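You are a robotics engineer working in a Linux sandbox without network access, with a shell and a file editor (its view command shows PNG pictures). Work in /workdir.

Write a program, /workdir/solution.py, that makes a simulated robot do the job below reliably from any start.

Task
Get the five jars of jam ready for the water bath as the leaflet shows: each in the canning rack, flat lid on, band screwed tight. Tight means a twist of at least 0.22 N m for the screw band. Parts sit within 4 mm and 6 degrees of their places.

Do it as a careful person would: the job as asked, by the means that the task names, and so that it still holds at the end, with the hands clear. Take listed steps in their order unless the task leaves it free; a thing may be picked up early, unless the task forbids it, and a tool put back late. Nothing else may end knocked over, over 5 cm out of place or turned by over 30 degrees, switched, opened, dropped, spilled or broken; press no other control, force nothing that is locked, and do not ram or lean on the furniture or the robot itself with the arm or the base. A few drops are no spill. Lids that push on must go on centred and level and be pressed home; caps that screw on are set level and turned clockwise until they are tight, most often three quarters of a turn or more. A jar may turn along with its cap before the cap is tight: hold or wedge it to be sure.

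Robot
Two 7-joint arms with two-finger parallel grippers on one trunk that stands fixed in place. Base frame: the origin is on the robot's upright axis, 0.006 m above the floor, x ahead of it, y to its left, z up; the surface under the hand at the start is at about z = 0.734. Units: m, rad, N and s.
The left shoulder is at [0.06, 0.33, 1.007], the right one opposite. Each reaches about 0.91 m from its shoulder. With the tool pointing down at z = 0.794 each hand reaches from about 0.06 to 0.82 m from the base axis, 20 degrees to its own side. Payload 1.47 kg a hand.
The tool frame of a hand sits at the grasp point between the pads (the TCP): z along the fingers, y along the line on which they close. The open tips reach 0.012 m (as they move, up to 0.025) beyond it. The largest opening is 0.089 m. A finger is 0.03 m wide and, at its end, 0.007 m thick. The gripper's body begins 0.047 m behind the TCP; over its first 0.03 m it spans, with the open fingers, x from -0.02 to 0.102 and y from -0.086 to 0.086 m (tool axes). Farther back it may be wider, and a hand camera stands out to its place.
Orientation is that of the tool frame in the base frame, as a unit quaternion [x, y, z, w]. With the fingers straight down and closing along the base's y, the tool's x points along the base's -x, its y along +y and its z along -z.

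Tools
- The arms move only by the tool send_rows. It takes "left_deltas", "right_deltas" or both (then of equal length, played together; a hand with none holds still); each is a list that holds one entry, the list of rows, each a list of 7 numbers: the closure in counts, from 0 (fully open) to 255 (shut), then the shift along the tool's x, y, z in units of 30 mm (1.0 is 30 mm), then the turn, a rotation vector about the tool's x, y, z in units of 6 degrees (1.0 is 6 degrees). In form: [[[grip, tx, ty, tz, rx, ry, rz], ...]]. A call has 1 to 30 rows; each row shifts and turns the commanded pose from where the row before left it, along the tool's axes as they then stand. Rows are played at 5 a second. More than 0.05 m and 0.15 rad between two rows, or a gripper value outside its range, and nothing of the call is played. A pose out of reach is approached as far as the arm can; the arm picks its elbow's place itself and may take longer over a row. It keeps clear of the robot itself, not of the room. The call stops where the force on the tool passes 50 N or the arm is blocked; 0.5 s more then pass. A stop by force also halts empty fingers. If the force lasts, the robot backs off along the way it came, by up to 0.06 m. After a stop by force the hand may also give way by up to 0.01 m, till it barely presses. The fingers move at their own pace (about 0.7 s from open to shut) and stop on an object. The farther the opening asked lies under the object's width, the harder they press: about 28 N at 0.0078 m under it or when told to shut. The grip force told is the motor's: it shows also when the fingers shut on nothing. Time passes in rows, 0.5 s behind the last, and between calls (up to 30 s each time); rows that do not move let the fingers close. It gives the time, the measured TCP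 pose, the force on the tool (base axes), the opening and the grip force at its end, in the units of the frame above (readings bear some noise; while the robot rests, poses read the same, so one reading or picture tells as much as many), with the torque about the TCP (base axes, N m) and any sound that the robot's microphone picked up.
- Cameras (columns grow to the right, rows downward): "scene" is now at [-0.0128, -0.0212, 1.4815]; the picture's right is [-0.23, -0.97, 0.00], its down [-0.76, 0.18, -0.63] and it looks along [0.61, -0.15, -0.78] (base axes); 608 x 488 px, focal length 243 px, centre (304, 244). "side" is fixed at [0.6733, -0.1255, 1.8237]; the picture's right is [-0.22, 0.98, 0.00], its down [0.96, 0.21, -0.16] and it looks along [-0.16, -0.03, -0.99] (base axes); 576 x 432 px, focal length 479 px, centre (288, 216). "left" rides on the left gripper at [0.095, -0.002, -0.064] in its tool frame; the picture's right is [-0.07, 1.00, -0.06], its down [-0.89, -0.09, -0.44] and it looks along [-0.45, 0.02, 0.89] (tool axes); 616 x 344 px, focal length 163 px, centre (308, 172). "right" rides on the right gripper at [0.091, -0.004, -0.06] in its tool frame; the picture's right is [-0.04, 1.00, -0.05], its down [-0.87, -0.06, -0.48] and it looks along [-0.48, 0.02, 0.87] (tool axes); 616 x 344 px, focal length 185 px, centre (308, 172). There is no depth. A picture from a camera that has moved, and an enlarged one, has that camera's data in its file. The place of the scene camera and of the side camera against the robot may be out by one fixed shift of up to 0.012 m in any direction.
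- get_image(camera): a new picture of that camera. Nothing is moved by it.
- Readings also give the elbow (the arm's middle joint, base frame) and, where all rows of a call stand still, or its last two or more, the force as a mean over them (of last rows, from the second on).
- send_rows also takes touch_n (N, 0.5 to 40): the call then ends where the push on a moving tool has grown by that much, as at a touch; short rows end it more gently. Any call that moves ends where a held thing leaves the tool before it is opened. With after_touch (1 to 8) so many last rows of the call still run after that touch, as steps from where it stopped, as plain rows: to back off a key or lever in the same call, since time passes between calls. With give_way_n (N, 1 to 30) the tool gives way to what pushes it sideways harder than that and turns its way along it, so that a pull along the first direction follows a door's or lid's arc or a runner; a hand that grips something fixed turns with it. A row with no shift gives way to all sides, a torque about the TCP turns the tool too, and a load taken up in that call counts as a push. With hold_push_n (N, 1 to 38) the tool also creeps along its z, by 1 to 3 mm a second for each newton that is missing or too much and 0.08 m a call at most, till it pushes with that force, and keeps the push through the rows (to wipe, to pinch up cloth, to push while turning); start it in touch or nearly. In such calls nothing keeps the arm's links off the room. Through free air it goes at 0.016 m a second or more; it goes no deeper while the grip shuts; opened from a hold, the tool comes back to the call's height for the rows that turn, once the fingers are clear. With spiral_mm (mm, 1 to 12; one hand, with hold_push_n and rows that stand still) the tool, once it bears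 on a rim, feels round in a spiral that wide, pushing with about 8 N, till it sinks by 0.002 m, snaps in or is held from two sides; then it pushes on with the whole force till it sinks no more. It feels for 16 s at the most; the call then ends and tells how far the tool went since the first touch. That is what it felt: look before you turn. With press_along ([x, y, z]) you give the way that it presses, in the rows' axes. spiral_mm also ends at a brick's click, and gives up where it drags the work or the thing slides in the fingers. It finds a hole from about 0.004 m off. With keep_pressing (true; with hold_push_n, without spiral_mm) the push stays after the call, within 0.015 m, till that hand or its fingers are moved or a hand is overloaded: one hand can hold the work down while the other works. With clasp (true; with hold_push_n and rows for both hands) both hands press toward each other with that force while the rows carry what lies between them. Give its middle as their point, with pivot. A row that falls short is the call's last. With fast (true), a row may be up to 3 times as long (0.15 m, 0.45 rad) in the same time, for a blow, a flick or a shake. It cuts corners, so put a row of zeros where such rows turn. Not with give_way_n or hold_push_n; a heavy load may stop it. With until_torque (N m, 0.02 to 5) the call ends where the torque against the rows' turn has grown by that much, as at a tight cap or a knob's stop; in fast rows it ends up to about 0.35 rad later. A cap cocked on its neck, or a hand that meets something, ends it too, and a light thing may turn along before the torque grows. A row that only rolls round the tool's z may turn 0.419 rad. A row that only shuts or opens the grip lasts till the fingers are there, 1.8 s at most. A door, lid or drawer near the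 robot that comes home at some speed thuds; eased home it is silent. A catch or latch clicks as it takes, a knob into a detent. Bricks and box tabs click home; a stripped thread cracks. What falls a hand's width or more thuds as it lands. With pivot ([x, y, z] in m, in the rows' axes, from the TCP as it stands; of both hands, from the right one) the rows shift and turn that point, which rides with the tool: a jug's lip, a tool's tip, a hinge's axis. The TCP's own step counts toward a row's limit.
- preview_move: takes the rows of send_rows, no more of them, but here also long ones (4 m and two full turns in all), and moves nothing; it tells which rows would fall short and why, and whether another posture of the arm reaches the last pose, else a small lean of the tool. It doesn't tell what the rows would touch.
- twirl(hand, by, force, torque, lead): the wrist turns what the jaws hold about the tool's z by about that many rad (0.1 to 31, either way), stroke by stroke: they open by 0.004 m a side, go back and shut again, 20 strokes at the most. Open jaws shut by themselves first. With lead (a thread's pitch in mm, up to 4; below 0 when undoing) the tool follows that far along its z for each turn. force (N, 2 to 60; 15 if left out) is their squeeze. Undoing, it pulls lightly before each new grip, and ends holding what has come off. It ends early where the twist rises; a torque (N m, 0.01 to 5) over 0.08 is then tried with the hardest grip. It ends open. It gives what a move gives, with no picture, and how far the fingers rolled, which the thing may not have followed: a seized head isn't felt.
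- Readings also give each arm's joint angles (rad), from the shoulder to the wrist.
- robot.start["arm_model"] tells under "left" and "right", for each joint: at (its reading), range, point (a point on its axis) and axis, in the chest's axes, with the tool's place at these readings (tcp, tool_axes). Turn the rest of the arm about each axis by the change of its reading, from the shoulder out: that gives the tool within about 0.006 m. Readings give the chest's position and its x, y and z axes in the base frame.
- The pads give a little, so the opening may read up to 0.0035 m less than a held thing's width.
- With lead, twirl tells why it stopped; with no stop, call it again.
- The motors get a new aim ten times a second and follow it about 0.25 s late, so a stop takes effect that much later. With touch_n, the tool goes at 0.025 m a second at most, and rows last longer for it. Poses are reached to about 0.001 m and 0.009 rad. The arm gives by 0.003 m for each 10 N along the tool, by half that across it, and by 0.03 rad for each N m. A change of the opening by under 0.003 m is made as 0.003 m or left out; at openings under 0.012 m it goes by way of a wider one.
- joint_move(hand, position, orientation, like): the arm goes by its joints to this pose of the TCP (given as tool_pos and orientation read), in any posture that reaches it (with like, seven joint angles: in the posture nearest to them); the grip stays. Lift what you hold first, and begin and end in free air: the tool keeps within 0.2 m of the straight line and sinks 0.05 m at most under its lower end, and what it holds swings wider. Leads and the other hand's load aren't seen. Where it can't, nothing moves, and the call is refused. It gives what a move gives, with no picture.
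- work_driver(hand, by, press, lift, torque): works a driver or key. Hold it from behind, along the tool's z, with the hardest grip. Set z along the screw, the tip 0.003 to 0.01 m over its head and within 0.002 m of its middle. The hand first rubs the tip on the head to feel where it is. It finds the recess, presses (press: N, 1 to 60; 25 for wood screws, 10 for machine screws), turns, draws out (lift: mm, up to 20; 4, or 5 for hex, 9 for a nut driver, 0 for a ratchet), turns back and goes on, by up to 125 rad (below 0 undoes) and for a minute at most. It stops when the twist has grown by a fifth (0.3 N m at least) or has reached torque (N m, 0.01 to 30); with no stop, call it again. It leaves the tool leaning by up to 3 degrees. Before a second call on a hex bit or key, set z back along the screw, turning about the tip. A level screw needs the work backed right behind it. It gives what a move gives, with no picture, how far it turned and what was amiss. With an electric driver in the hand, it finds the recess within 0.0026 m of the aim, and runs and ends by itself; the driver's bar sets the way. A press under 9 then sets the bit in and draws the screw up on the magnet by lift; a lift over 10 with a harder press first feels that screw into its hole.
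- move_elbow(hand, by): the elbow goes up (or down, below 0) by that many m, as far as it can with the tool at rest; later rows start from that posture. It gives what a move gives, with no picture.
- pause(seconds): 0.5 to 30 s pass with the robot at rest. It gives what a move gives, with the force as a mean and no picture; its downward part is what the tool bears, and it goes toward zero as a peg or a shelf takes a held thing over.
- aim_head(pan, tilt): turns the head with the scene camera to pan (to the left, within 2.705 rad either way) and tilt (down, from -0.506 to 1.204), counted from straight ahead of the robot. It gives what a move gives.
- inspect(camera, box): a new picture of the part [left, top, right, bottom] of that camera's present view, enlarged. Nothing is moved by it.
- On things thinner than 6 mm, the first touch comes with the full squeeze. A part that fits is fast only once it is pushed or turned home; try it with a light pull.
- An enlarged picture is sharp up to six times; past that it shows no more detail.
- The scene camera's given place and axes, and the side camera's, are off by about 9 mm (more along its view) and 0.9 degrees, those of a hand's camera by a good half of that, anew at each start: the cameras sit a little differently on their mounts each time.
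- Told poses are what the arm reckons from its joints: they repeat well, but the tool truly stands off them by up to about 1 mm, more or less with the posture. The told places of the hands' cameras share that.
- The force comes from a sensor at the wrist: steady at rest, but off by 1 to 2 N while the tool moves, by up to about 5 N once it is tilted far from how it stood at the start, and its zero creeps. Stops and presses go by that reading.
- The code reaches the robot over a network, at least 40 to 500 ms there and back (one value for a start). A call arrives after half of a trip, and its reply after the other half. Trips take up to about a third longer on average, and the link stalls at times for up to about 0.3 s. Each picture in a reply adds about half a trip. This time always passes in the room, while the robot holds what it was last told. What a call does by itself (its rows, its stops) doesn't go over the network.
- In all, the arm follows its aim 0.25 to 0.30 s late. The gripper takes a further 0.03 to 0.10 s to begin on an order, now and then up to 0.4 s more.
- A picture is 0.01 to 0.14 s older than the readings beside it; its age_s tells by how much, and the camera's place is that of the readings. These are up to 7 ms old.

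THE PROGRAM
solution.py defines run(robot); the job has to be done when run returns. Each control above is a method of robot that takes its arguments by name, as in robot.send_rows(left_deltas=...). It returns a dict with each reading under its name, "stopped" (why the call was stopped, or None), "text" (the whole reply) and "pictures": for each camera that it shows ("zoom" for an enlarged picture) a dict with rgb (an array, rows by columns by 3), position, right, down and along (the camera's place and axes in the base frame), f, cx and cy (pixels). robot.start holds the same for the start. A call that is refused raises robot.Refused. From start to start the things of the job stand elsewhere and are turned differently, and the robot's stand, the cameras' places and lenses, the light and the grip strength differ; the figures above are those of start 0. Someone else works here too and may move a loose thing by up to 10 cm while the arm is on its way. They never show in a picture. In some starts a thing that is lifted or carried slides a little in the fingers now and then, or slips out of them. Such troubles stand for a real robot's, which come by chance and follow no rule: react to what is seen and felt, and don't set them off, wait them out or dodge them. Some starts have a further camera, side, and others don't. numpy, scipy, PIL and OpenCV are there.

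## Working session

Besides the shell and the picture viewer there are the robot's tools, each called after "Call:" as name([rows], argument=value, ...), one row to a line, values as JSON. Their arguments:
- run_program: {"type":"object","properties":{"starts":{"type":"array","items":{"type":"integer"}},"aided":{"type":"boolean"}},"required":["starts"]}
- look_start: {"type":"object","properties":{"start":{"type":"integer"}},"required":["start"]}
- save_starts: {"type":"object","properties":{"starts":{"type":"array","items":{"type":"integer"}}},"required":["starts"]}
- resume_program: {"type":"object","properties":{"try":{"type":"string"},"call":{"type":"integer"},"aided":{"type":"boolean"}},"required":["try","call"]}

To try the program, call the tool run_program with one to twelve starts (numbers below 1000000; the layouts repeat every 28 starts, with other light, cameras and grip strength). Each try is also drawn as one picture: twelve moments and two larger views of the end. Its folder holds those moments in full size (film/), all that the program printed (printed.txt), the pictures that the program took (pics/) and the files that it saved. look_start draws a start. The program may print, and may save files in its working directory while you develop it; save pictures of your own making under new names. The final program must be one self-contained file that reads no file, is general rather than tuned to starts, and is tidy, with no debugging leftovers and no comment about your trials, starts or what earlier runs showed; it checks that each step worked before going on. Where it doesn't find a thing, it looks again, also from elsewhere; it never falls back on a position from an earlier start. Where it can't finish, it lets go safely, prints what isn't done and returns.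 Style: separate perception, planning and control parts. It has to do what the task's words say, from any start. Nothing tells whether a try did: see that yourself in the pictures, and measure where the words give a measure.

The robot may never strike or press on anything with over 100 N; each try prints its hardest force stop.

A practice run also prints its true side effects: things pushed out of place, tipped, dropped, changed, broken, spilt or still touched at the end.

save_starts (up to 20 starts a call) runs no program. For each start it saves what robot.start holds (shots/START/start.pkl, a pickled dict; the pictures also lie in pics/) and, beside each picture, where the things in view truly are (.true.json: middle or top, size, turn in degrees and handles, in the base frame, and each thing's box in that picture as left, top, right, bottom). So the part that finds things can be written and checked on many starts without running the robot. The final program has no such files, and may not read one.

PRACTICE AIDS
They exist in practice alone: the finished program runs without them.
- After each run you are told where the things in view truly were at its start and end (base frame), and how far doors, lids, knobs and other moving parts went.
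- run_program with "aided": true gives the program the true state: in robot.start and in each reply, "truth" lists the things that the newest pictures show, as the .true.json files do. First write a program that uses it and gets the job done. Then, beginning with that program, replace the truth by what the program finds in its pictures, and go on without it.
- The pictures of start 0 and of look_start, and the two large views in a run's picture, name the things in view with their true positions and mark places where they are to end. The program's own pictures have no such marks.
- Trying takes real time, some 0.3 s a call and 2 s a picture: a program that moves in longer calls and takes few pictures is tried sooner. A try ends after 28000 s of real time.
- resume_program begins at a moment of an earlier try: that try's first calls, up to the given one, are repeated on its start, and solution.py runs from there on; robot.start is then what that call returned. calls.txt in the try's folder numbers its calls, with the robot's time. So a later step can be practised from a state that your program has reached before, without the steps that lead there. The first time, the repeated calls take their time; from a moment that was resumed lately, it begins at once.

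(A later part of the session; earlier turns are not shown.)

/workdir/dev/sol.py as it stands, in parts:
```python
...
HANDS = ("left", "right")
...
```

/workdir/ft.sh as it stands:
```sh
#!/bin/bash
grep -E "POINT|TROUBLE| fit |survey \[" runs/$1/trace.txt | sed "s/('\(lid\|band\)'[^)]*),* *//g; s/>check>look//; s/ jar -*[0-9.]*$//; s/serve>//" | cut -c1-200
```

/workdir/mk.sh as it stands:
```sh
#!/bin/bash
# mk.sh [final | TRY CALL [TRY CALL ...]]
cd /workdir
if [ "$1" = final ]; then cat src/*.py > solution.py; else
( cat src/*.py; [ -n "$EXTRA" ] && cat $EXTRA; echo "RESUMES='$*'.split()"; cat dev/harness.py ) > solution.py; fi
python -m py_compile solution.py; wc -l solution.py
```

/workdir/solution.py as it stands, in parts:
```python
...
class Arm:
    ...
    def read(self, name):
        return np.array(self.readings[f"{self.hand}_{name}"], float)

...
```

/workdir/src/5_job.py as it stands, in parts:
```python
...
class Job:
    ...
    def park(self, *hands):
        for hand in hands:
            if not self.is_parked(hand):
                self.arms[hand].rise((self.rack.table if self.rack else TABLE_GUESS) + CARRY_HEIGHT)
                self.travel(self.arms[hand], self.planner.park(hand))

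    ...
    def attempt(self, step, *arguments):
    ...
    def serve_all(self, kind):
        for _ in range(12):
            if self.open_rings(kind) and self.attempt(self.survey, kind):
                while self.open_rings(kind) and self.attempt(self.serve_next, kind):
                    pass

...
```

Call:
run_program(starts=[23,21], aided=true)

```text
start 23: the program ran to its end; ended at 7 s after 2 calls; force stops 0; side effects: none; picture: runs/044_start23/film.png
truly, at the start (base frame, m): canning rack middle [0.556, -0.091, 0.759], turned -92.0 degrees; canning jar middle [0.634, 0.233, 0.773], turned 81.0 degrees; flat lid middle [0.603, -0.335, 0.755], turned 94.0 degrees; canning jar middle [0.597, 0.104, 0.773], turned -138.0 degrees; flat lid middle [0.591, -0.42, 0.755], turned -72.0 degrees; canning jar middle [0.517, 0.187, 0.773], turned -12.0 degrees; flat lid middle [0.501, -0.324, 0.755], turned -99.0 degrees; canning jar middle [0.521, 0.057, 0.769], turned -51.0 degrees; flat lid middle [0.497, -0.418, 0.755], turned -103.0 degrees; canning jar middle [0.383, 0.022, 0.765], turned -3.0 degrees; flat lid middle [0.413, -0.319, 0.755], turned 82.0 degrees; screw band middle [0.415, 0.286, 0.748], turned 103.0 degrees; screw band middle [0.55, 0.399, 0.74], turned 118.0 degrees; screw band middle [0.417, 0.168, 0.748], turned -165.0 degrees; screw band middle [0.63, -0.502, 0.748], turned -41.0 degrees; screw band middle [0.426, -0.502, 0.748], turned 89.0 degrees
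truly, at the end (base frame, m): canning rack middle [0.556, -0.091, 0.759], turned -92.0 degrees; canning jar middle [0.634, 0.233, 0.773], turned 81.0 degrees; flat lid middle [0.603, -0.335, 0.755], turned 94.0 degrees; canning jar middle [0.597, 0.104, 0.773], turned -138.0 degrees; flat lid middle [0.591, -0.42, 0.755], turned -72.0 degrees; canning jar middle [0.517, 0.187, 0.773], turned -12.0 degrees; flat lid middle [0.501, -0.324, 0.755], turned -99.0 degrees; canning jar middle [0.521, 0.057, 0.769], turned -51.0 degrees; flat lid middle [0.497, -0.418, 0.755], turned -103.0 degrees; canning jar middle [0.383, 0.022, 0.765], turned -3.0 degrees; flat lid middle [0.413, -0.319, 0.755], turned 82.0 degrees; screw band middle [0.415, 0.286, 0.748], turned 103.0 degrees; screw band middle [0.55, 0.399, 0.74], turned 118.0 degrees; screw band middle [0.417, 0.168, 0.748], turned -165.0 degrees; screw band middle [0.63, -0.502, 0.748], turned -41.0 degrees; screw band middle [0.426, -0.502, 0.748], turned 89.0 degrees
Traceback (most recent call last):
  File "solution.py", line 2063, in run
    _run(R)
    ~~~~^^^
  File "solution.py", line 1942, in run
    job.attempt(job.work)
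    ~~~~~~~~~~~^^^^^^^^^^
  File "solution.py", line 2035, in traced_attempt
    return attempt(s, inner, *a)
  File "solution.py", line 1861, in attempt
    step(*arguments)
    ~~~~^^^^^^^^^^^^
  File "solution.py", line 2032, in inner
    try: step(*a)
         ~~~~^^^^
  File "solution.py", line 1948, in _work
    self.serve_all("jar"); self.park(*HANDS)
    ~~~~~~~~~~~~~~^^^^^^^
  File "solution.py", line 1903, in serve_all
    if self.open_rings(kind) and self.attempt(self.survey, kind):
                                 ~~~~~~~~~~~~^^^^^^^^^^^^^^^^^^^
  File "solution.py", line 2035, in traced_attempt
    return attempt(s, inner, *a)
  File "solution.py", line 1861, in attempt
    step(*arguments)
    ~~~~^^^^^^^^^^^^
  File "solution.py", line 2032, in inner
    try: step(*a)
         ~~~~^^^^
  File "solution.py", line 2041, in traced_survey
    survey(s, *a)
    ~~~~~~^^^^^^^
  File "solution.py", line 1506, in survey
    self.relocate_rack()
    ~~~~~~~~~~~~~~~~~~^^
  File "solution.py", line 1485, in relocate_rack
    sighting = sight_rack(self.cameras.zoom("scene", self.rack.centre, 0.14), self.rack, reach=0.008)
                                                     ^^^^^^^^^^^^^^^^
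AttributeError: 'NoneType' object has no attribute 'centre'

calls 2 real 4

start 21: the program ran to its end; ended at 6 s after 2 calls; force stops 0; side effects: none; picture: runs/044_start21/film.png
truly, at the start (base frame, m): canning rack middle [0.513, -0.202, 0.772], turned -111.0 degrees; canning jar middle [0.535, 0.291, 0.778], turned 69.0 degrees; flat lid middle [0.551, -0.41, 0.767], turned -95.0 degrees; canning jar middle [0.609, -0.035, 0.778], turned 20.0 degrees; flat lid middle [0.55, -0.491, 0.767], turned -82.0 degrees; canning jar middle [0.493, 0.116, 0.785], turned 20.0 degrees; flat lid middle [0.46, -0.405, 0.767], turned 78.0 degrees; canning jar middle [0.413, -0.018, 0.781], turned -113.0 degrees; flat lid middle [0.447, -0.488, 0.767], turned 88.0 degrees; canning jar middle [0.815, 0.071, 0.778], turned -102.0 degrees; flat lid middle [0.361, -0.394, 0.767], turned 64.0 degrees; screw band middle [0.618, 0.225, 0.761], turned -105.0 degrees; screw band middle [0.424, 0.238, 0.761], turned -86.0 degrees; screw band middle [0.378, 0.138, 0.761], turned 9.0 degrees; screw band middle [0.378, -0.589, 0.761], turned 127.0 degrees; screw band middle [0.354, -0.278, 0.753], turned -62.0 degrees
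truly, at the end (base frame, m): canning rack middle [0.513, -0.202, 0.772], turned -111.0 degrees; canning jar middle [0.535, 0.291, 0.778], turned 69.0 degrees; flat lid middle [0.551, -0.41, 0.767], turned -95.0 degrees; canning jar middle [0.609, -0.035, 0.778], turned 20.0 degrees; flat lid middle [0.55, -0.491, 0.767], turned -82.0 degrees; canning jar middle [0.493, 0.116, 0.785], turned 20.0 degrees; flat lid middle [0.46, -0.405, 0.767], turned 78.0 degrees; canning jar middle [0.413, -0.018, 0.781], turned -113.0 degrees; flat lid middle [0.447, -0.488, 0.767], turned 88.0 degrees; canning jar middle [0.815, 0.071, 0.778], turned -102.0 degrees; flat lid middle [0.361, -0.394, 0.767], turned 64.0 degrees; screw band middle [0.618, 0.225, 0.761], turned -105.0 degrees; screw band middle [0.424, 0.238, 0.761], turned -86.0 degrees; screw band middle [0.378, 0.138, 0.761], turned 9.0 degrees; screw band middle [0.378, -0.589, 0.761], turned 127.0 degrees; screw band middle [0.354, -0.278, 0.753], turned -62.0 degrees
Traceback (most recent call last):
  File "solution.py", line 2063, in run
    _run(R)
    ~~~~^^^
  File "solution.py", line 1942, in run
    job.attempt(job.work)
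    ~~~~~~~~~~~^^^^^^^^^^
  File "solution.py", line 2035, in traced_attempt
    return attempt(s, inner, *a)
  File "solution.py", line 1861, in attempt
    step(*arguments)
    ~~~~^^^^^^^^^^^^
  File "solution.py", line 2032, in inner
    try: step(*a)
         ~~~~^^^^
  File "solution.py", line 1948, in _work
    self.serve_all("jar"); self.park(*HANDS)
    ~~~~~~~~~~~~~~^^^^^^^
  File "solution.py", line 1903, in serve_all
    if self.open_rings(kind) and self.attempt(self.survey, kind):
                                 ~~~~~~~~~~~~^^^^^^^^^^^^^^^^^^^
  File "solution.py", line 2035, in traced_attempt
    return attempt(s, inner, *a)
  File "solution.py", line 1861, in attempt
    step(*arguments)
    ~~~~^^^^^^^^^^^^
  File "solution.py", line 2032, in inner
    try: step(*a)
         ~~~~^^^^
  File "solution.py", line 2041, in traced_survey
    survey(s, *a)
    ~~~~~~^^^^^^^
  File "solution.py", line 1506, in survey
    self.relocate_rack()
    ~~~~~~~~~~~~~~~~~~^^
  File "solution.py", line 1485, in relocate_rack
    sighting = sight_rack(self.cameras.zoom("scene", self.rack.centre, 0.14), self.rack, reach=0.008)
                                                     ^^^^^^^^^^^^^^^^
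AttributeError: 'NoneType' object has no attribute 'centre'

calls 2 real 3
```

```bash
cd /workdir && cat > dev/x_jars.py <<'E'

def _work(self):
    if not self.cameras.errors: self.attempt(self.calibrate) or self.attempt(self.calibrate)
    self.serve_all("jar"); self.park(*HANDS)
_work.__name__ = 'work'; Job.work = _work; Job.report = lambda s: print([list(r) for r in s.rings])
E
EXTRA=dev/x_jars.py ./mk.sh
```

```text
2069 solution.py
```

Call:
run_program(starts=[23,21], aided=true)

```text
start 23: the program ran to its end; ended at 303 s after 178 calls; force stops 0; side effects: none; picture: runs/045_start23/film.png
truly, at the start (base frame, m): canning rack middle [0.556, -0.091, 0.759], turned -92.0 degrees; canning jar middle [0.634, 0.233, 0.773], turned 81.0 degrees; flat lid middle [0.603, -0.335, 0.755], turned 94.0 degrees; canning jar middle [0.597, 0.104, 0.773], turned -138.0 degrees; flat lid middle [0.591, -0.42, 0.755], turned -72.0 degrees; canning jar middle [0.517, 0.187, 0.773], turned -12.0 degrees; flat lid middle [0.501, -0.324, 0.755], turned -99.0 degrees; canning jar middle [0.521, 0.057, 0.769], turned -51.0 degrees; flat lid middle [0.497, -0.418, 0.755], turned -103.0 degrees; canning jar middle [0.383, 0.022, 0.765], turned -3.0 degrees; flat lid middle [0.413, -0.319, 0.755], turned 82.0 degrees; screw band middle [0.415, 0.286, 0.748], turned 103.0 degrees; screw band middle [0.55, 0.399, 0.74], turned 118.0 degrees; screw band middle [0.417, 0.168, 0.748], turned -165.0 degrees; screw band middle [0.63, -0.502, 0.748], turned -41.0 degrees; screw band middle [0.426, -0.502, 0.748], turned 89.0 degrees
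truly, at the end (base frame, m): canning rack middle [0.556, -0.091, 0.759], turned -92.0 degrees; canning jar middle [0.499, -0.045, 0.772], turned 51.0 degrees; flat lid middle [0.603, -0.335, 0.755], turned 94.0 degrees; canning jar middle [0.581, -0.023, 0.772], turned -149.0 degrees; flat lid middle [0.591, -0.42, 0.755], turned -72.0 degrees; canning jar middle [0.495, -0.132, 0.772], turned -39.0 degrees; flat lid middle [0.501, -0.324, 0.755], turned -99.0 degrees; canning jar middle [0.577, -0.162, 0.772], turned -62.0 degrees; flat lid middle [0.497, -0.418, 0.755], turned -103.0 degrees; canning jar middle [0.63, -0.093, 0.772], turned -33.0 degrees; flat lid middle [0.413, -0.319, 0.755], turned 82.0 degrees; screw band middle [0.415, 0.286, 0.748], turned 103.0 degrees; screw band middle [0.55, 0.399, 0.74], turned 118.0 degrees; screw band middle [0.417, 0.168, 0.748], turned -165.0 degrees; screw band middle [0.63, -0.502, 0.748], turned -41.0 degrees; screw band middle [0.426, -0.502, 0.748], turned 89.0 degrees
[['jar'], ['jar'], ['jar'], ['jar'], ['jar']]
calls 178 real 297

start 21: the program ran to its end; ended at 294 s after 182 calls; force stops 0; side effects: none; picture: runs/045_start21/film.png
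truly, at the start (base frame, m): canning rack middle [0.513, -0.202, 0.772], turned -111.0 degrees; canning jar middle [0.535, 0.291, 0.778], turned 69.0 degrees; flat lid middle [0.551, -0.41, 0.767], turned -95.0 degrees; canning jar middle [0.609, -0.035, 0.778], turned 20.0 degrees; flat lid middle [0.55, -0.491, 0.767], turned -82.0 degrees; canning jar middle [0.493, 0.116, 0.785], turned 20.0 degrees; flat lid middle [0.46, -0.405, 0.767], turned 78.0 degrees; canning jar middle [0.413, -0.018, 0.781], turned -113.0 degrees; flat lid middle [0.447, -0.488, 0.767], turned 88.0 degrees; canning jar middle [0.815, 0.071, 0.778], turned -102.0 degrees; flat lid middle [0.361, -0.394, 0.767], turned 64.0 degrees; screw band middle [0.618, 0.225, 0.761], turned -105.0 degrees; screw band middle [0.424, 0.238, 0.761], turned -86.0 degrees; screw band middle [0.378, 0.138, 0.761], turned 9.0 degrees; screw band middle [0.378, -0.589, 0.761], turned 127.0 degrees; screw band middle [0.354, -0.278, 0.753], turned -62.0 degrees
truly, at the end (base frame, m): canning rack middle [0.513, -0.202, 0.772], turned -111.0 degrees; canning jar middle [0.476, -0.143, 0.784], turned 29.0 degrees; flat lid middle [0.551, -0.41, 0.767], turned -95.0 degrees; canning jar middle [0.558, -0.147, 0.784], turned 10.0 degrees; flat lid middle [0.55, -0.491, 0.767], turned -82.0 degrees; canning jar middle [0.446, -0.22, 0.784], turned -10.0 degrees; flat lid middle [0.46, -0.405, 0.767], turned 78.0 degrees; canning jar middle [0.579, -0.227, 0.784], turned -133.0 degrees; flat lid middle [0.447, -0.488, 0.767], turned 88.0 degrees; canning jar middle [0.509, -0.27, 0.784], turned -131.0 degrees; flat lid middle [0.361, -0.394, 0.767], turned 64.0 degrees; screw band middle [0.618, 0.225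, 0.761], turned -105.0 degrees; screw band middle [0.424, 0.238, 0.761], turned -86.0 degrees; screw band middle [0.378, 0.138, 0.761], turned 9.0 degrees; screw band middle [0.378, -0.589, 0.761], turned 127.0 degrees; screw band middle [0.354, -0.278, 0.753], turned -62.0 degrees
[['jar'], ['jar'], ['jar'], ['jar'], ['jar']]
calls 182 real 286
```

```bash
cd /workdir && for r in 045_start23 045_start21; do ./ft.sh $r | grep -E "gather_jam|survey \["; done; ./mk.sh final; awk 'length>120{print FILENAME": "FNR}' solution.py; python - <<'E'
import ast,re
s=open('/workdir/solution.py').read(); t=ast.parse(s)
names=set()
for n in ast.walk(t):
    if isinstance(n,(ast.FunctionDef,ast.ClassDef)): names.add(n.name)
    if isinstance(n,(ast.Import,ast.ImportFrom)): names|={(a.asname or a.name) for a in n.names}
for n in t.body:
    if isinstance(n,ast.Assign):
        for x in ast.walk(n.targets[0]):
            if isinstance(x,ast.Name): names.add(x.id)
print('unused',[n for n in names if len(re.findall(r'\b'+n+r'\b',s))<2 and not n.startswith('__')])
E
grep -n -i -E "truth|open\(|pickle|trial|debug|start [0-9]|run 0" solution.py; diff -r src_036 src | grep -c '^[<>]'
```

```text
   survey [('jar', 0.385, 0.021, 0, 0.65), ('jar', 0.6, 0.102, 0, 0.66), ('jar', 0.637, 0.23, 1, 0.66), ('jar', 0.522, 0.048, 12, 0.64), ('jar', 0.521, 0.184, 0, 0.58), ]
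   #41 fit survey>gather_jam jar [811.9  70.2 811. ] moved [10.6 -0.9 -1.9] tilt 0.9 score 0.64 jar | ERR [-3.6 -0.9  1.6] tilt 0 yaw -102
   survey [('jar', 0.535, 0.29, 1, 0.62), ('jar', 0.414, -0.024, 11, 0.65), ('jar', 0.608, -0.035, 1, 0.63), ('jar', 0.494, 0.116, 0, 0.58), ('jar', 0.812, 0.07, 1, 0.64), ]
1945 solution.py
unused []
269
```

```bash
cd /workdir && cp -r src src_046 && cp solution.py solution_046.py
```

```text
(no output)
```

Call:
run_program(starts=[200,201,202,203])

```text
start 200: the program ran to its end; ended at 3231 s after 2048 calls; force stops 0; side effects: none; picture: runs/046_start200/film.png
truly, at the start (base frame, m): canning rack middle [0.547, -0.2, 0.764], turned -85.0 degrees; canning jar middle [0.664, 0.177, 0.778], turned -30.0 degrees; flat lid middle [0.594, -0.391, 0.76], turned -135.0 degrees; canning jar middle [0.394, -0.086, 0.769], turned -59.0 degrees; flat lid middle [0.577, -0.485, 0.76], turned 85.0 degrees; canning jar middle [0.533, 0.13, 0.778], turned 179.0 degrees; flat lid middle [0.508, -0.373, 0.76], turned 90.0 degrees; canning jar middle [0.413, 0.024, 0.778], turned -112.0 degrees; flat lid middle [0.483, -0.462, 0.76], turned -88.0 degrees; canning jar middle [0.61, 0.348, 0.769], turned 89.0 degrees; flat lid middle [0.407, -0.354, 0.76], turned 43.0 degrees; screw band middle [0.63, 0.087, 0.754], turned -57.0 degrees; screw band middle [0.428, 0.262, 0.754], turned -9.0 degrees; screw band middle [0.397, 0.137, 0.754], turned 14.0 degrees; screw band middle [0.355, -0.493, 0.754], turned 50.0 degrees; screw band middle [0.356, -0.226, 0.746], turned -171.0 degrees
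truly, at the end (base frame, m): canning rack middle [0.553, -0.184, 0.764], turned -88.0 degrees; canning jar middle [0.497, -0.146, 0.776], turned 27.0 degrees; flat lid middle [0.573, -0.119, 0.806], turned -70.0 degrees; canning jar middle [0.622, -0.18, 0.776], turned -97.0 degrees; flat lid middle [0.576, -0.248, 0.806], turned -169.0 degrees; canning jar middle [0.499, -0.226, 0.776], turned -141.0 degrees; flat lid middle [0.622, -0.181, 0.806], turned 94.0 degrees; canning jar middle [0.575, -0.248, 0.776], turned -58.0 degrees; flat lid middle [0.5, -0.227, 0.806], turned 13.0 degrees; canning jar middle [0.573, -0.118, 0.776], turned 28.0 degrees; flat lid middle [0.498, -0.146, 0.806], turned 161.0 degrees; screw band middle [0.497, -0.146, 0.802], turned 139.0 degrees; screw band middle [0.573, -0.118, 0.802], turned -169.0 degrees; screw band middle [0.622, -0.18, 0.802], turned 57.0 degrees; screw band middle [0.575, -0.248, 0.802], turned 19.0 degrees; screw band middle [0.499, -0.226, 0.802], turned -31.0 degrees
Ring 1 is ready; its band bore 0.23, 0.35, 0.33, 0.27, 0.25 N m.
Ring 2 is ready; its band bore 0.21, 0.27, 0.35, 0.30, 0.31 N m.
Ring 3 is ready; its band bore 0.39, 0.36, 0.27, 0.41 N m.
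Ring 4 is ready; its band bore 0.38, 0.29, 0.31, 0.37 N m.
Ring 5 is ready; its band bore 0.32, 0.33, 0.31, 0.34 N m.

start 201: the program ran to its end; ended at 3093 s after 1988 calls; force stops 0; side effects: none; picture: runs/046_start201/film.png
truly, at the start (base frame, m): canning rack middle [0.576, -0.107, 0.773], turned -103.0 degrees; canning jar middle [0.676, 0.09, 0.788], turned 98.0 degrees; flat lid middle [0.609, -0.316, 0.767], turned -115.0 degrees; canning jar middle [0.418, -0.055, 0.78], turned 93.0 degrees; flat lid middle [0.597, -0.402, 0.767], turned -98.0 degrees; canning jar middle [0.552, 0.189, 0.788], turned -110.0 degrees; flat lid middle [0.514, -0.307, 0.767], turned 92.0 degrees; canning jar middle [0.565, 0.098, 0.788], turned -93.0 degrees; flat lid middle [0.501, -0.4, 0.767], turned 67.0 degrees; canning jar middle [0.43, 0.106, 0.788], turned -89.0 degrees; flat lid middle [0.417, -0.309, 0.767], turned 55.0 degrees; screw band middle [0.511, 0.303, 0.76], turned 71.0 degrees; screw band middle [0.677, 0.321, 0.758], turned 20.0 degrees; screw band middle [0.456, 0.196, 0.76], turned -3.0 degrees; screw band middle [0.53, -0.541, 0.758], turned -150.0 degrees; screw band middle [0.342, -0.298, 0.753], turned 174.0 degrees
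truly, at the end (base frame, m): canning rack middle [0.587, -0.093, 0.773], turned -104.0 degrees; canning jar middle [0.514, -0.122, 0.787], turned -152.0 degrees; flat lid middle [0.592, -0.17, 0.822], turned 9.0 degrees; canning jar middle [0.662, -0.112, 0.787], turned 139.0 degrees; flat lid middle [0.662, -0.113, 0.822], turned 1.0 degrees; canning jar middle [0.537, -0.032, 0.787], turned -10.0 degrees; flat lid middle [0.629, -0.026, 0.822], turned -99.0 degrees; canning jar middle [0.591, -0.17, 0.787], turned -39.0 degrees; flat lid middle [0.514, -0.123, 0.822], turned -132.0 degrees; canning jar middle [0.628, -0.027, 0.787], turned 38.0 degrees; flat lid middle [0.537, -0.032, 0.822], turned -154.0 degrees; screw band middle [0.537, -0.032, 0.818], turned -62.0 degrees; screw band middle [0.628, -0.027, 0.818], turned -75.0 degrees; screw band middle [0.514, -0.122, 0.818], turned -113.0 degrees; screw band middle [0.591, -0.17, 0.818], turned -32.0 degrees; screw band middle [0.662, -0.112, 0.818], turned 2.0 degrees
Ring 1 is ready; its band bore 0.40, 0.44, 0.33, 0.48 N m.
Ring 2 is ready; its band bore 0.42, 0.47, 0.39, 0.46 N m.
Ring 3 is ready; its band bore 0.37, 0.47, 0.34, 0.50 N m.
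Ring 4 is ready; its band bore 0.40, 0.46, 0.52, 0.48 N m.
Ring 5 is ready; its band bore 0.44, 0.43, 0.35, 0.37 N m.

start 202: the program ran to its end; ended at 4253 s after 2296 calls; force stops 0; side effects: none; picture: runs/046_start202/film.png
truly, at the start (base frame, m): canning rack middle [0.643, -0.006, 0.776], turned -95.0 degrees; canning jar middle [0.75, 0.283, 0.783], turned 80.0 degrees; flat lid middle [0.727, -0.214, 0.77], turned -82.0 degrees; canning jar middle [0.659, 0.222, 0.791], turned 109.0 degrees; flat lid middle [0.732, -0.302, 0.77], turned -79.0 degrees; canning jar middle [0.569, 0.314, 0.791], turned -136.0 degrees; flat lid middle [0.641, -0.222, 0.77], turned 107.0 degrees; canning jar middle [0.479, 0.085, 0.783], turned 174.0 degrees; flat lid middle [0.643, -0.317, 0.77], turned 88.0 degrees; canning jar middle [0.465, -0.061, 0.783], turned -60.0 degrees; flat lid middle [0.553, -0.23, 0.77], turned -69.0 degrees; screw band middle [0.565, 0.201, 0.764], turned 160.0 degrees; screw band middle [0.439, 0.302, 0.764], turned -128.0 degrees; screw band middle [0.556, 0.508, 0.756], turned -9.0 degrees; screw band middle [0.621, -0.457, 0.761], turned -6.0 degrees; screw band middle [0.725, -0.387, 0.764], turned -1.0 degrees
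truly, at the end (base frame, m): canning rack middle [0.647, -0.007, 0.776], turned -97.0 degrees; canning jar middle [0.726, -0.017, 0.79], turned 99.0 degrees; flat lid middle [0.725, -0.017, 0.825], turned -58.0 degrees; canning jar middle [0.58, -0.045, 0.79], turned 146.0 degrees; flat lid middle [0.68, 0.064, 0.825], turned -16.0 degrees; canning jar middle [0.592, 0.045, 0.79], turned -78.0 degrees; flat lid middle [0.579, -0.045, 0.825], turned -178.0 degrees; canning jar middle [0.661, -0.082, 0.79], turned 95.0 degrees; flat lid middle [0.592, 0.044, 0.825], turned -153.0 degrees; canning jar middle [0.68, 0.063, 0.79], turned 46.0 degrees; flat lid middle [0.662, -0.082, 0.825], turned -110.0 degrees; screw band middle [0.68, 0.063, 0.821], turned 138.0 degrees; screw band middle [0.58, -0.045, 0.821], turned -10.0 degrees; screw band middle [0.592, 0.045, 0.821], turned -158.0 degrees; screw band middle [0.726, -0.017, 0.821], turned 15.0 degrees; screw band middle [0.661, -0.082, 0.821], turned -27.0 degrees
Trouble: the lid doesn't sit well
Trouble: the band doesn't go down to its place
Ring 1 is ready; its band bore 0.38, 0.40, 0.37, 0.37 N m.
Ring 2 is ready; its band bore 0.38, 0.45, 0.43, 0.44 N m.
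Ring 3 is ready; its band bore 0.41, 0.38, 0.36, 0.46 N m.
Ring 4 is ready; its band bore 0.22, 0.44, 0.39, 0.45, 0.43 N m.
Ring 5 is ready; its band bore 0.42, 0.23, 0.24, 0.40, 0.44, 0.37 N m.

start 203: the program ran to its end; ended at 3548 s after 2098 calls; force stops 0; side effects: none; picture: runs/046_start203/film.png
truly, at the start (base frame, m): canning rack middle [0.565, 0.06, 0.76], turned -71.0 degrees; canning jar middle [0.578, 0.578, 0.766], turned -117.0 degrees; flat lid middle [0.615, -0.191, 0.752], turned -106.0 degrees; canning jar middle [0.408, 0.009, 0.766], turned 80.0 degrees; flat lid middle [0.617, -0.274, 0.752], turned 95.0 degrees; canning jar middle [0.557, 0.339, 0.774], turned 44.0 degrees; flat lid middle [0.524, -0.193, 0.752], turned -80.0 degrees; canning jar middle [0.524, 0.226, 0.774], turned 162.0 degrees; flat lid middle [0.521, -0.283, 0.752], turned -87.0 degrees; canning jar middle [0.447, 0.292, 0.774], turned -125.0 degrees; flat lid middle [0.425, -0.192, 0.752], turned -108.0 degrees; screw band middle [0.575, 0.487, 0.744], turned -80.0 degrees; screw band middle [0.656, 0.286, 0.747], turned 39.0 degrees; screw band middle [0.389, 0.162, 0.739], turned 101.0 degrees; screw band middle [0.589, -0.393, 0.746], turned -90.0 degrees; screw band middle [0.409, -0.306, 0.746], turned 57.0 degrees
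truly, at the end (base frame, m): canning rack middle [0.574, 0.059, 0.76], turned -73.0 degrees; canning jar middle [0.648, 0.08, 0.773], turned -34.0 degrees; flat lid middle [0.528, -0.001, 0.808], turned 32.0 degrees; canning jar middle [0.619, -0.002, 0.773], turned -146.0 degrees; flat lid middle [0.576, 0.135, 0.808], turned -151.0 degrees; canning jar middle [0.502, 0.083, 0.773], turned 99.0 degrees; flat lid middle [0.502, 0.083, 0.808], turned 31.0 degrees; canning jar middle [0.528, -0.001, 0.773], turned -99.0 degrees; flat lid middle [0.618, -0.002, 0.808], turned 66.0 degrees; canning jar middle [0.575, 0.135, 0.773], turned -30.0 degrees; flat lid middle [0.648, 0.08, 0.808], turned 55.0 degrees; screw band middle [0.575, 0.135, 0.803], turned -154.0 degrees; screw band middle [0.502, 0.083, 0.804], turned 136.0 degrees; screw band middle [0.648, 0.08, 0.803], turned 38.0 degrees; screw band middle [0.619, -0.002, 0.804], turned 88.0 degrees; screw band middle [0.528, -0.001, 0.804], turned -10.0 degrees
Ring 1 is ready; its band bore 0.28, 0.40, 0.32, 0.44 N m.
Ring 2 is ready; its band bore 0.40, 0.42, 0.38, 0.46 N m.
Ring 3 is ready; its band bore 0.10, 0.34, 0.34, 0.36, 0.32 N m.
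Ring 4 is ready; its band bore 0.35, 0.23, 0.29, 0.42, 0.39 N m.
Ring 5 is ready; its band bore 0.30, 0.38, 0.27, 0.26 N m.
```

```bash
cd /workdir && ls runs/046_start200 && cat > dev/ends.py <<'E'
import numpy as np,sys
# name: rack(x,y,yaw), jars xy, lids xyz, bands xyz   (mm, copied from the run's reply)
def judge(name,rack,jars,lids,bands):
    c=np.array(rack[:2],float); J=np.array(jars,float); L=np.array(lids,float); B=np.array(bands,float)
    r=np.linalg.norm(J-c,axis=1).mean(); a=np.radians(rack[2]+90+72*np.arange(5)); S=c+r*np.c_[np.cos(a),np.sin(a)]
    d=lambda P,Q: np.linalg.norm(P[:,None,:2]-Q[None,:,:2],axis=2)
    print(name,'r %.1f'%r,'rings used',len(set(d(J,S).argmin(1))),'jar-seat',d(J,S).min(1).round(1),'lid-jar',d(L,J).min(1).round(1),'band-jar',d(B,J).min(1).round(1),'z spread',np.ptp(L[:,2]),np.ptp(B[:,2]),'lid-band dz %.1f'%(L[:,2].mean()-B[:,2].mean()))
judge(200,(553,-184,-88),[(497,-146),(622,-180),(499,-226),(575,-248),(573,-118)],[(573,-119,806),(576,-248,806),(622,-181,806),(500,-227,806),(498,-146,806)],[(497,-146,802),(573,-118,802),(622,-180,802),(575,-248,802),(499,-226,802)])
judge(201,(587,-93,-104),[(514,-122),(662,-112),(537,-32),(591,-170),(628,-27)],[(592,-170,822),(662,-113,822),(629,-26,822),(514,-123,822),(537,-32,822)],[(537,-32,818),(628,-27,818),(514,-122,818),(591,-170,818),(662,-112,818)])
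judge(202,(647,-7,-97),[(726,-17),(580,-45),(592,45),(661,-82),(680,63)],[(725,-17,825),(680,64,825),(579,-45,825),(592,44,825),(662,-82,825)],[(680,63,821),(580,-45,821),(592,45,821),(726,-17,821),(661,-82,821)])
judge(203,(574,59,-73),[(648,80),(619,-2),(502,83),(528,-1),(575,135)],[(528,-1,808),(576,135,808),(502,83,808),(618,-2,808),(648,80,808)],[(575,135,803),(502,83,804),(648,80,803),(619,-2,804),(528,-1,804)])
E
python dev/ends.py
```

```text
calls.txt
film
film.png
pics
printed.txt
solution.py
200 r 68.4 rings used 5 jar-seat [0.7 1.7 0.2 1.4 1.2] lid-jar [1.  1.  1.  1.4 1. ] band-jar [0. 0. 0. 0. 0.] z spread 0.0 0.0 lid-band dz 4.0
201 r 77.9 rings used 5 jar-seat [0.8 0.6 1.3 1.6 0.3] lid-jar [1.  1.  1.4 1.  0. ] band-jar [0. 0. 0. 0. 0.] z spread 0.0 0.0 lid-band dz 4.0
202 r 77.2 rings used 5 jar-seat [2.4 0.8 1.6 1.1 0.4] lid-jar [1. 1. 1. 1. 1.] band-jar [0. 0. 0. 0. 0.] z spread 0.0 0.0 lid-band dz 4.0
203 r 76.0 rings used 5 jar-seat [1.8 1.9 0.8 0.8 0.3] lid-jar [0. 1. 0. 1. 0.] band-jar [0. 0. 0. 0. 0.] z spread 0.0 1.0 lid-band dz 4.4
```

View /workdir/runs/046_start202/film.png

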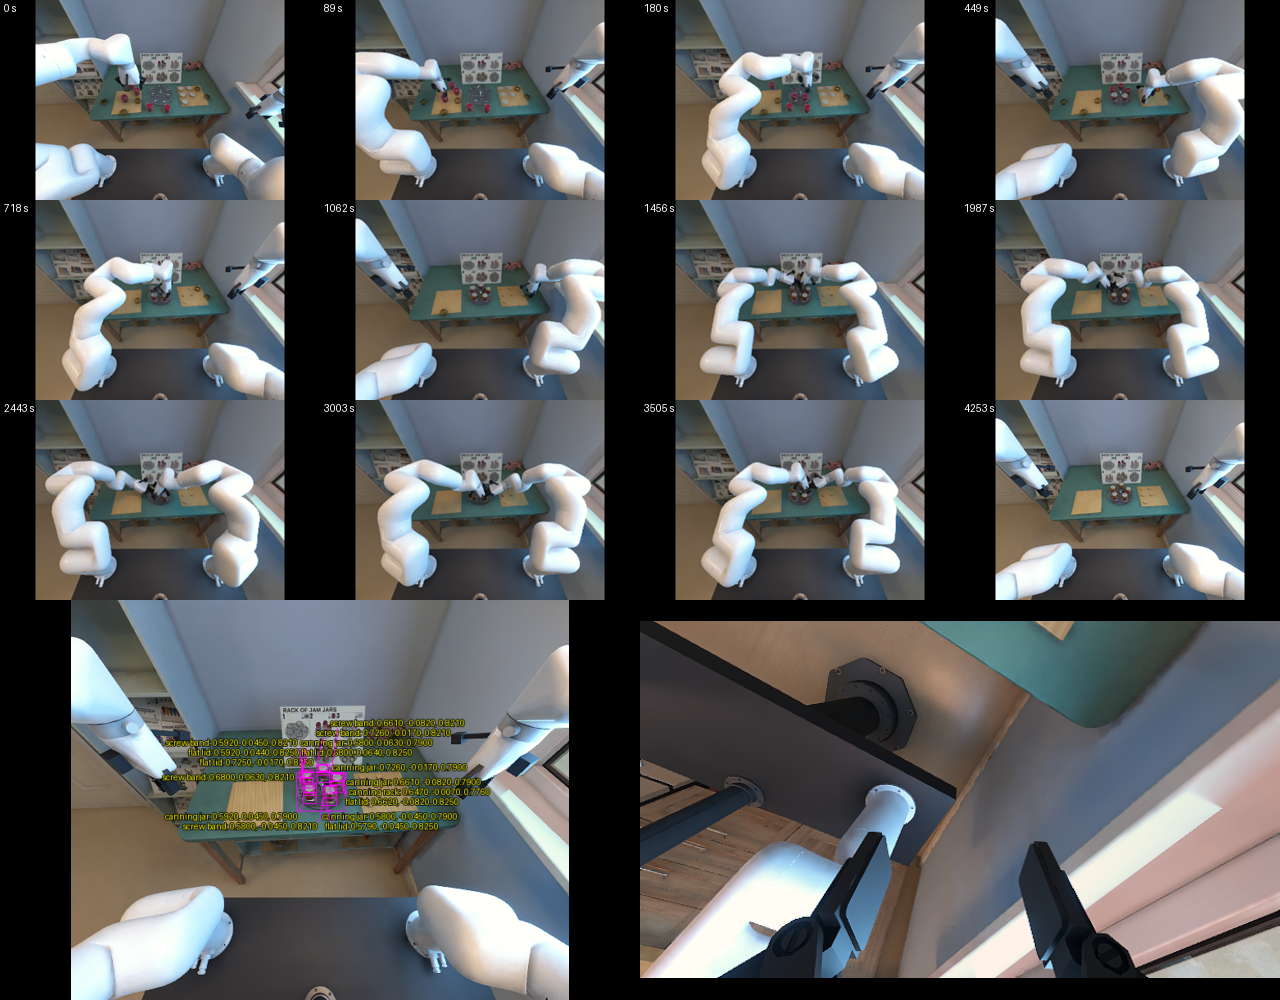

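```bash
cd /workdir && stat -c '%y %n' solution_046.py runs/046_start20*/printed.txt runs/046_start20*/solution.py | cut -c12-19,36-; for s in 200 201 202 203; do ls -lt --time-style=full-iso runs/046_start$s/pics | sed -n '2p;$p' | awk '{printf "%s ", substr($7,1,8)}'; echo; done; cmp solution.py solution_046.py && echo same; uptime; ps aux --sort=-%cpu | head -4 | cut -c1-150
```

```text
13:46:50 solution_046.py
16:32:23 runs/046_start200/printed.txt
16:13:26 runs/046_start201/printed.txt
17:01:47 runs/046_start202/printed.txt
16:31:00 runs/046_start203/printed.txt
13:47:34 runs/046_start200/solution.py
13:47:34 runs/046_start201/solution.py
13:47:35 runs/046_start202/solution.py
13:47:32 runs/046_start203/solution.py
00:00:00 00:00:00 
00:00:00 00:00:00 
00:00:00 00:00:00 
00:00:00 00:00:00 
same
 17:04:20 up 1 day,  4:53,  0 users,  load average: 0.00, 0.00, 0.00
USER       PID %CPU %MEM    VSZ   RSS TTY      STAT START   TIME COMMAND
root         1  0.4  0.3  67372 14752 ?        S<Ll Jan04   8:17 /process_api --firecracker-init --addr 0.0.0.0:2024 --max-ws-buffer-size 32768 --bloc
root     12630  0.1  0.0      0     0 ?        I    17:01   0:00 [kdamond.0]
```

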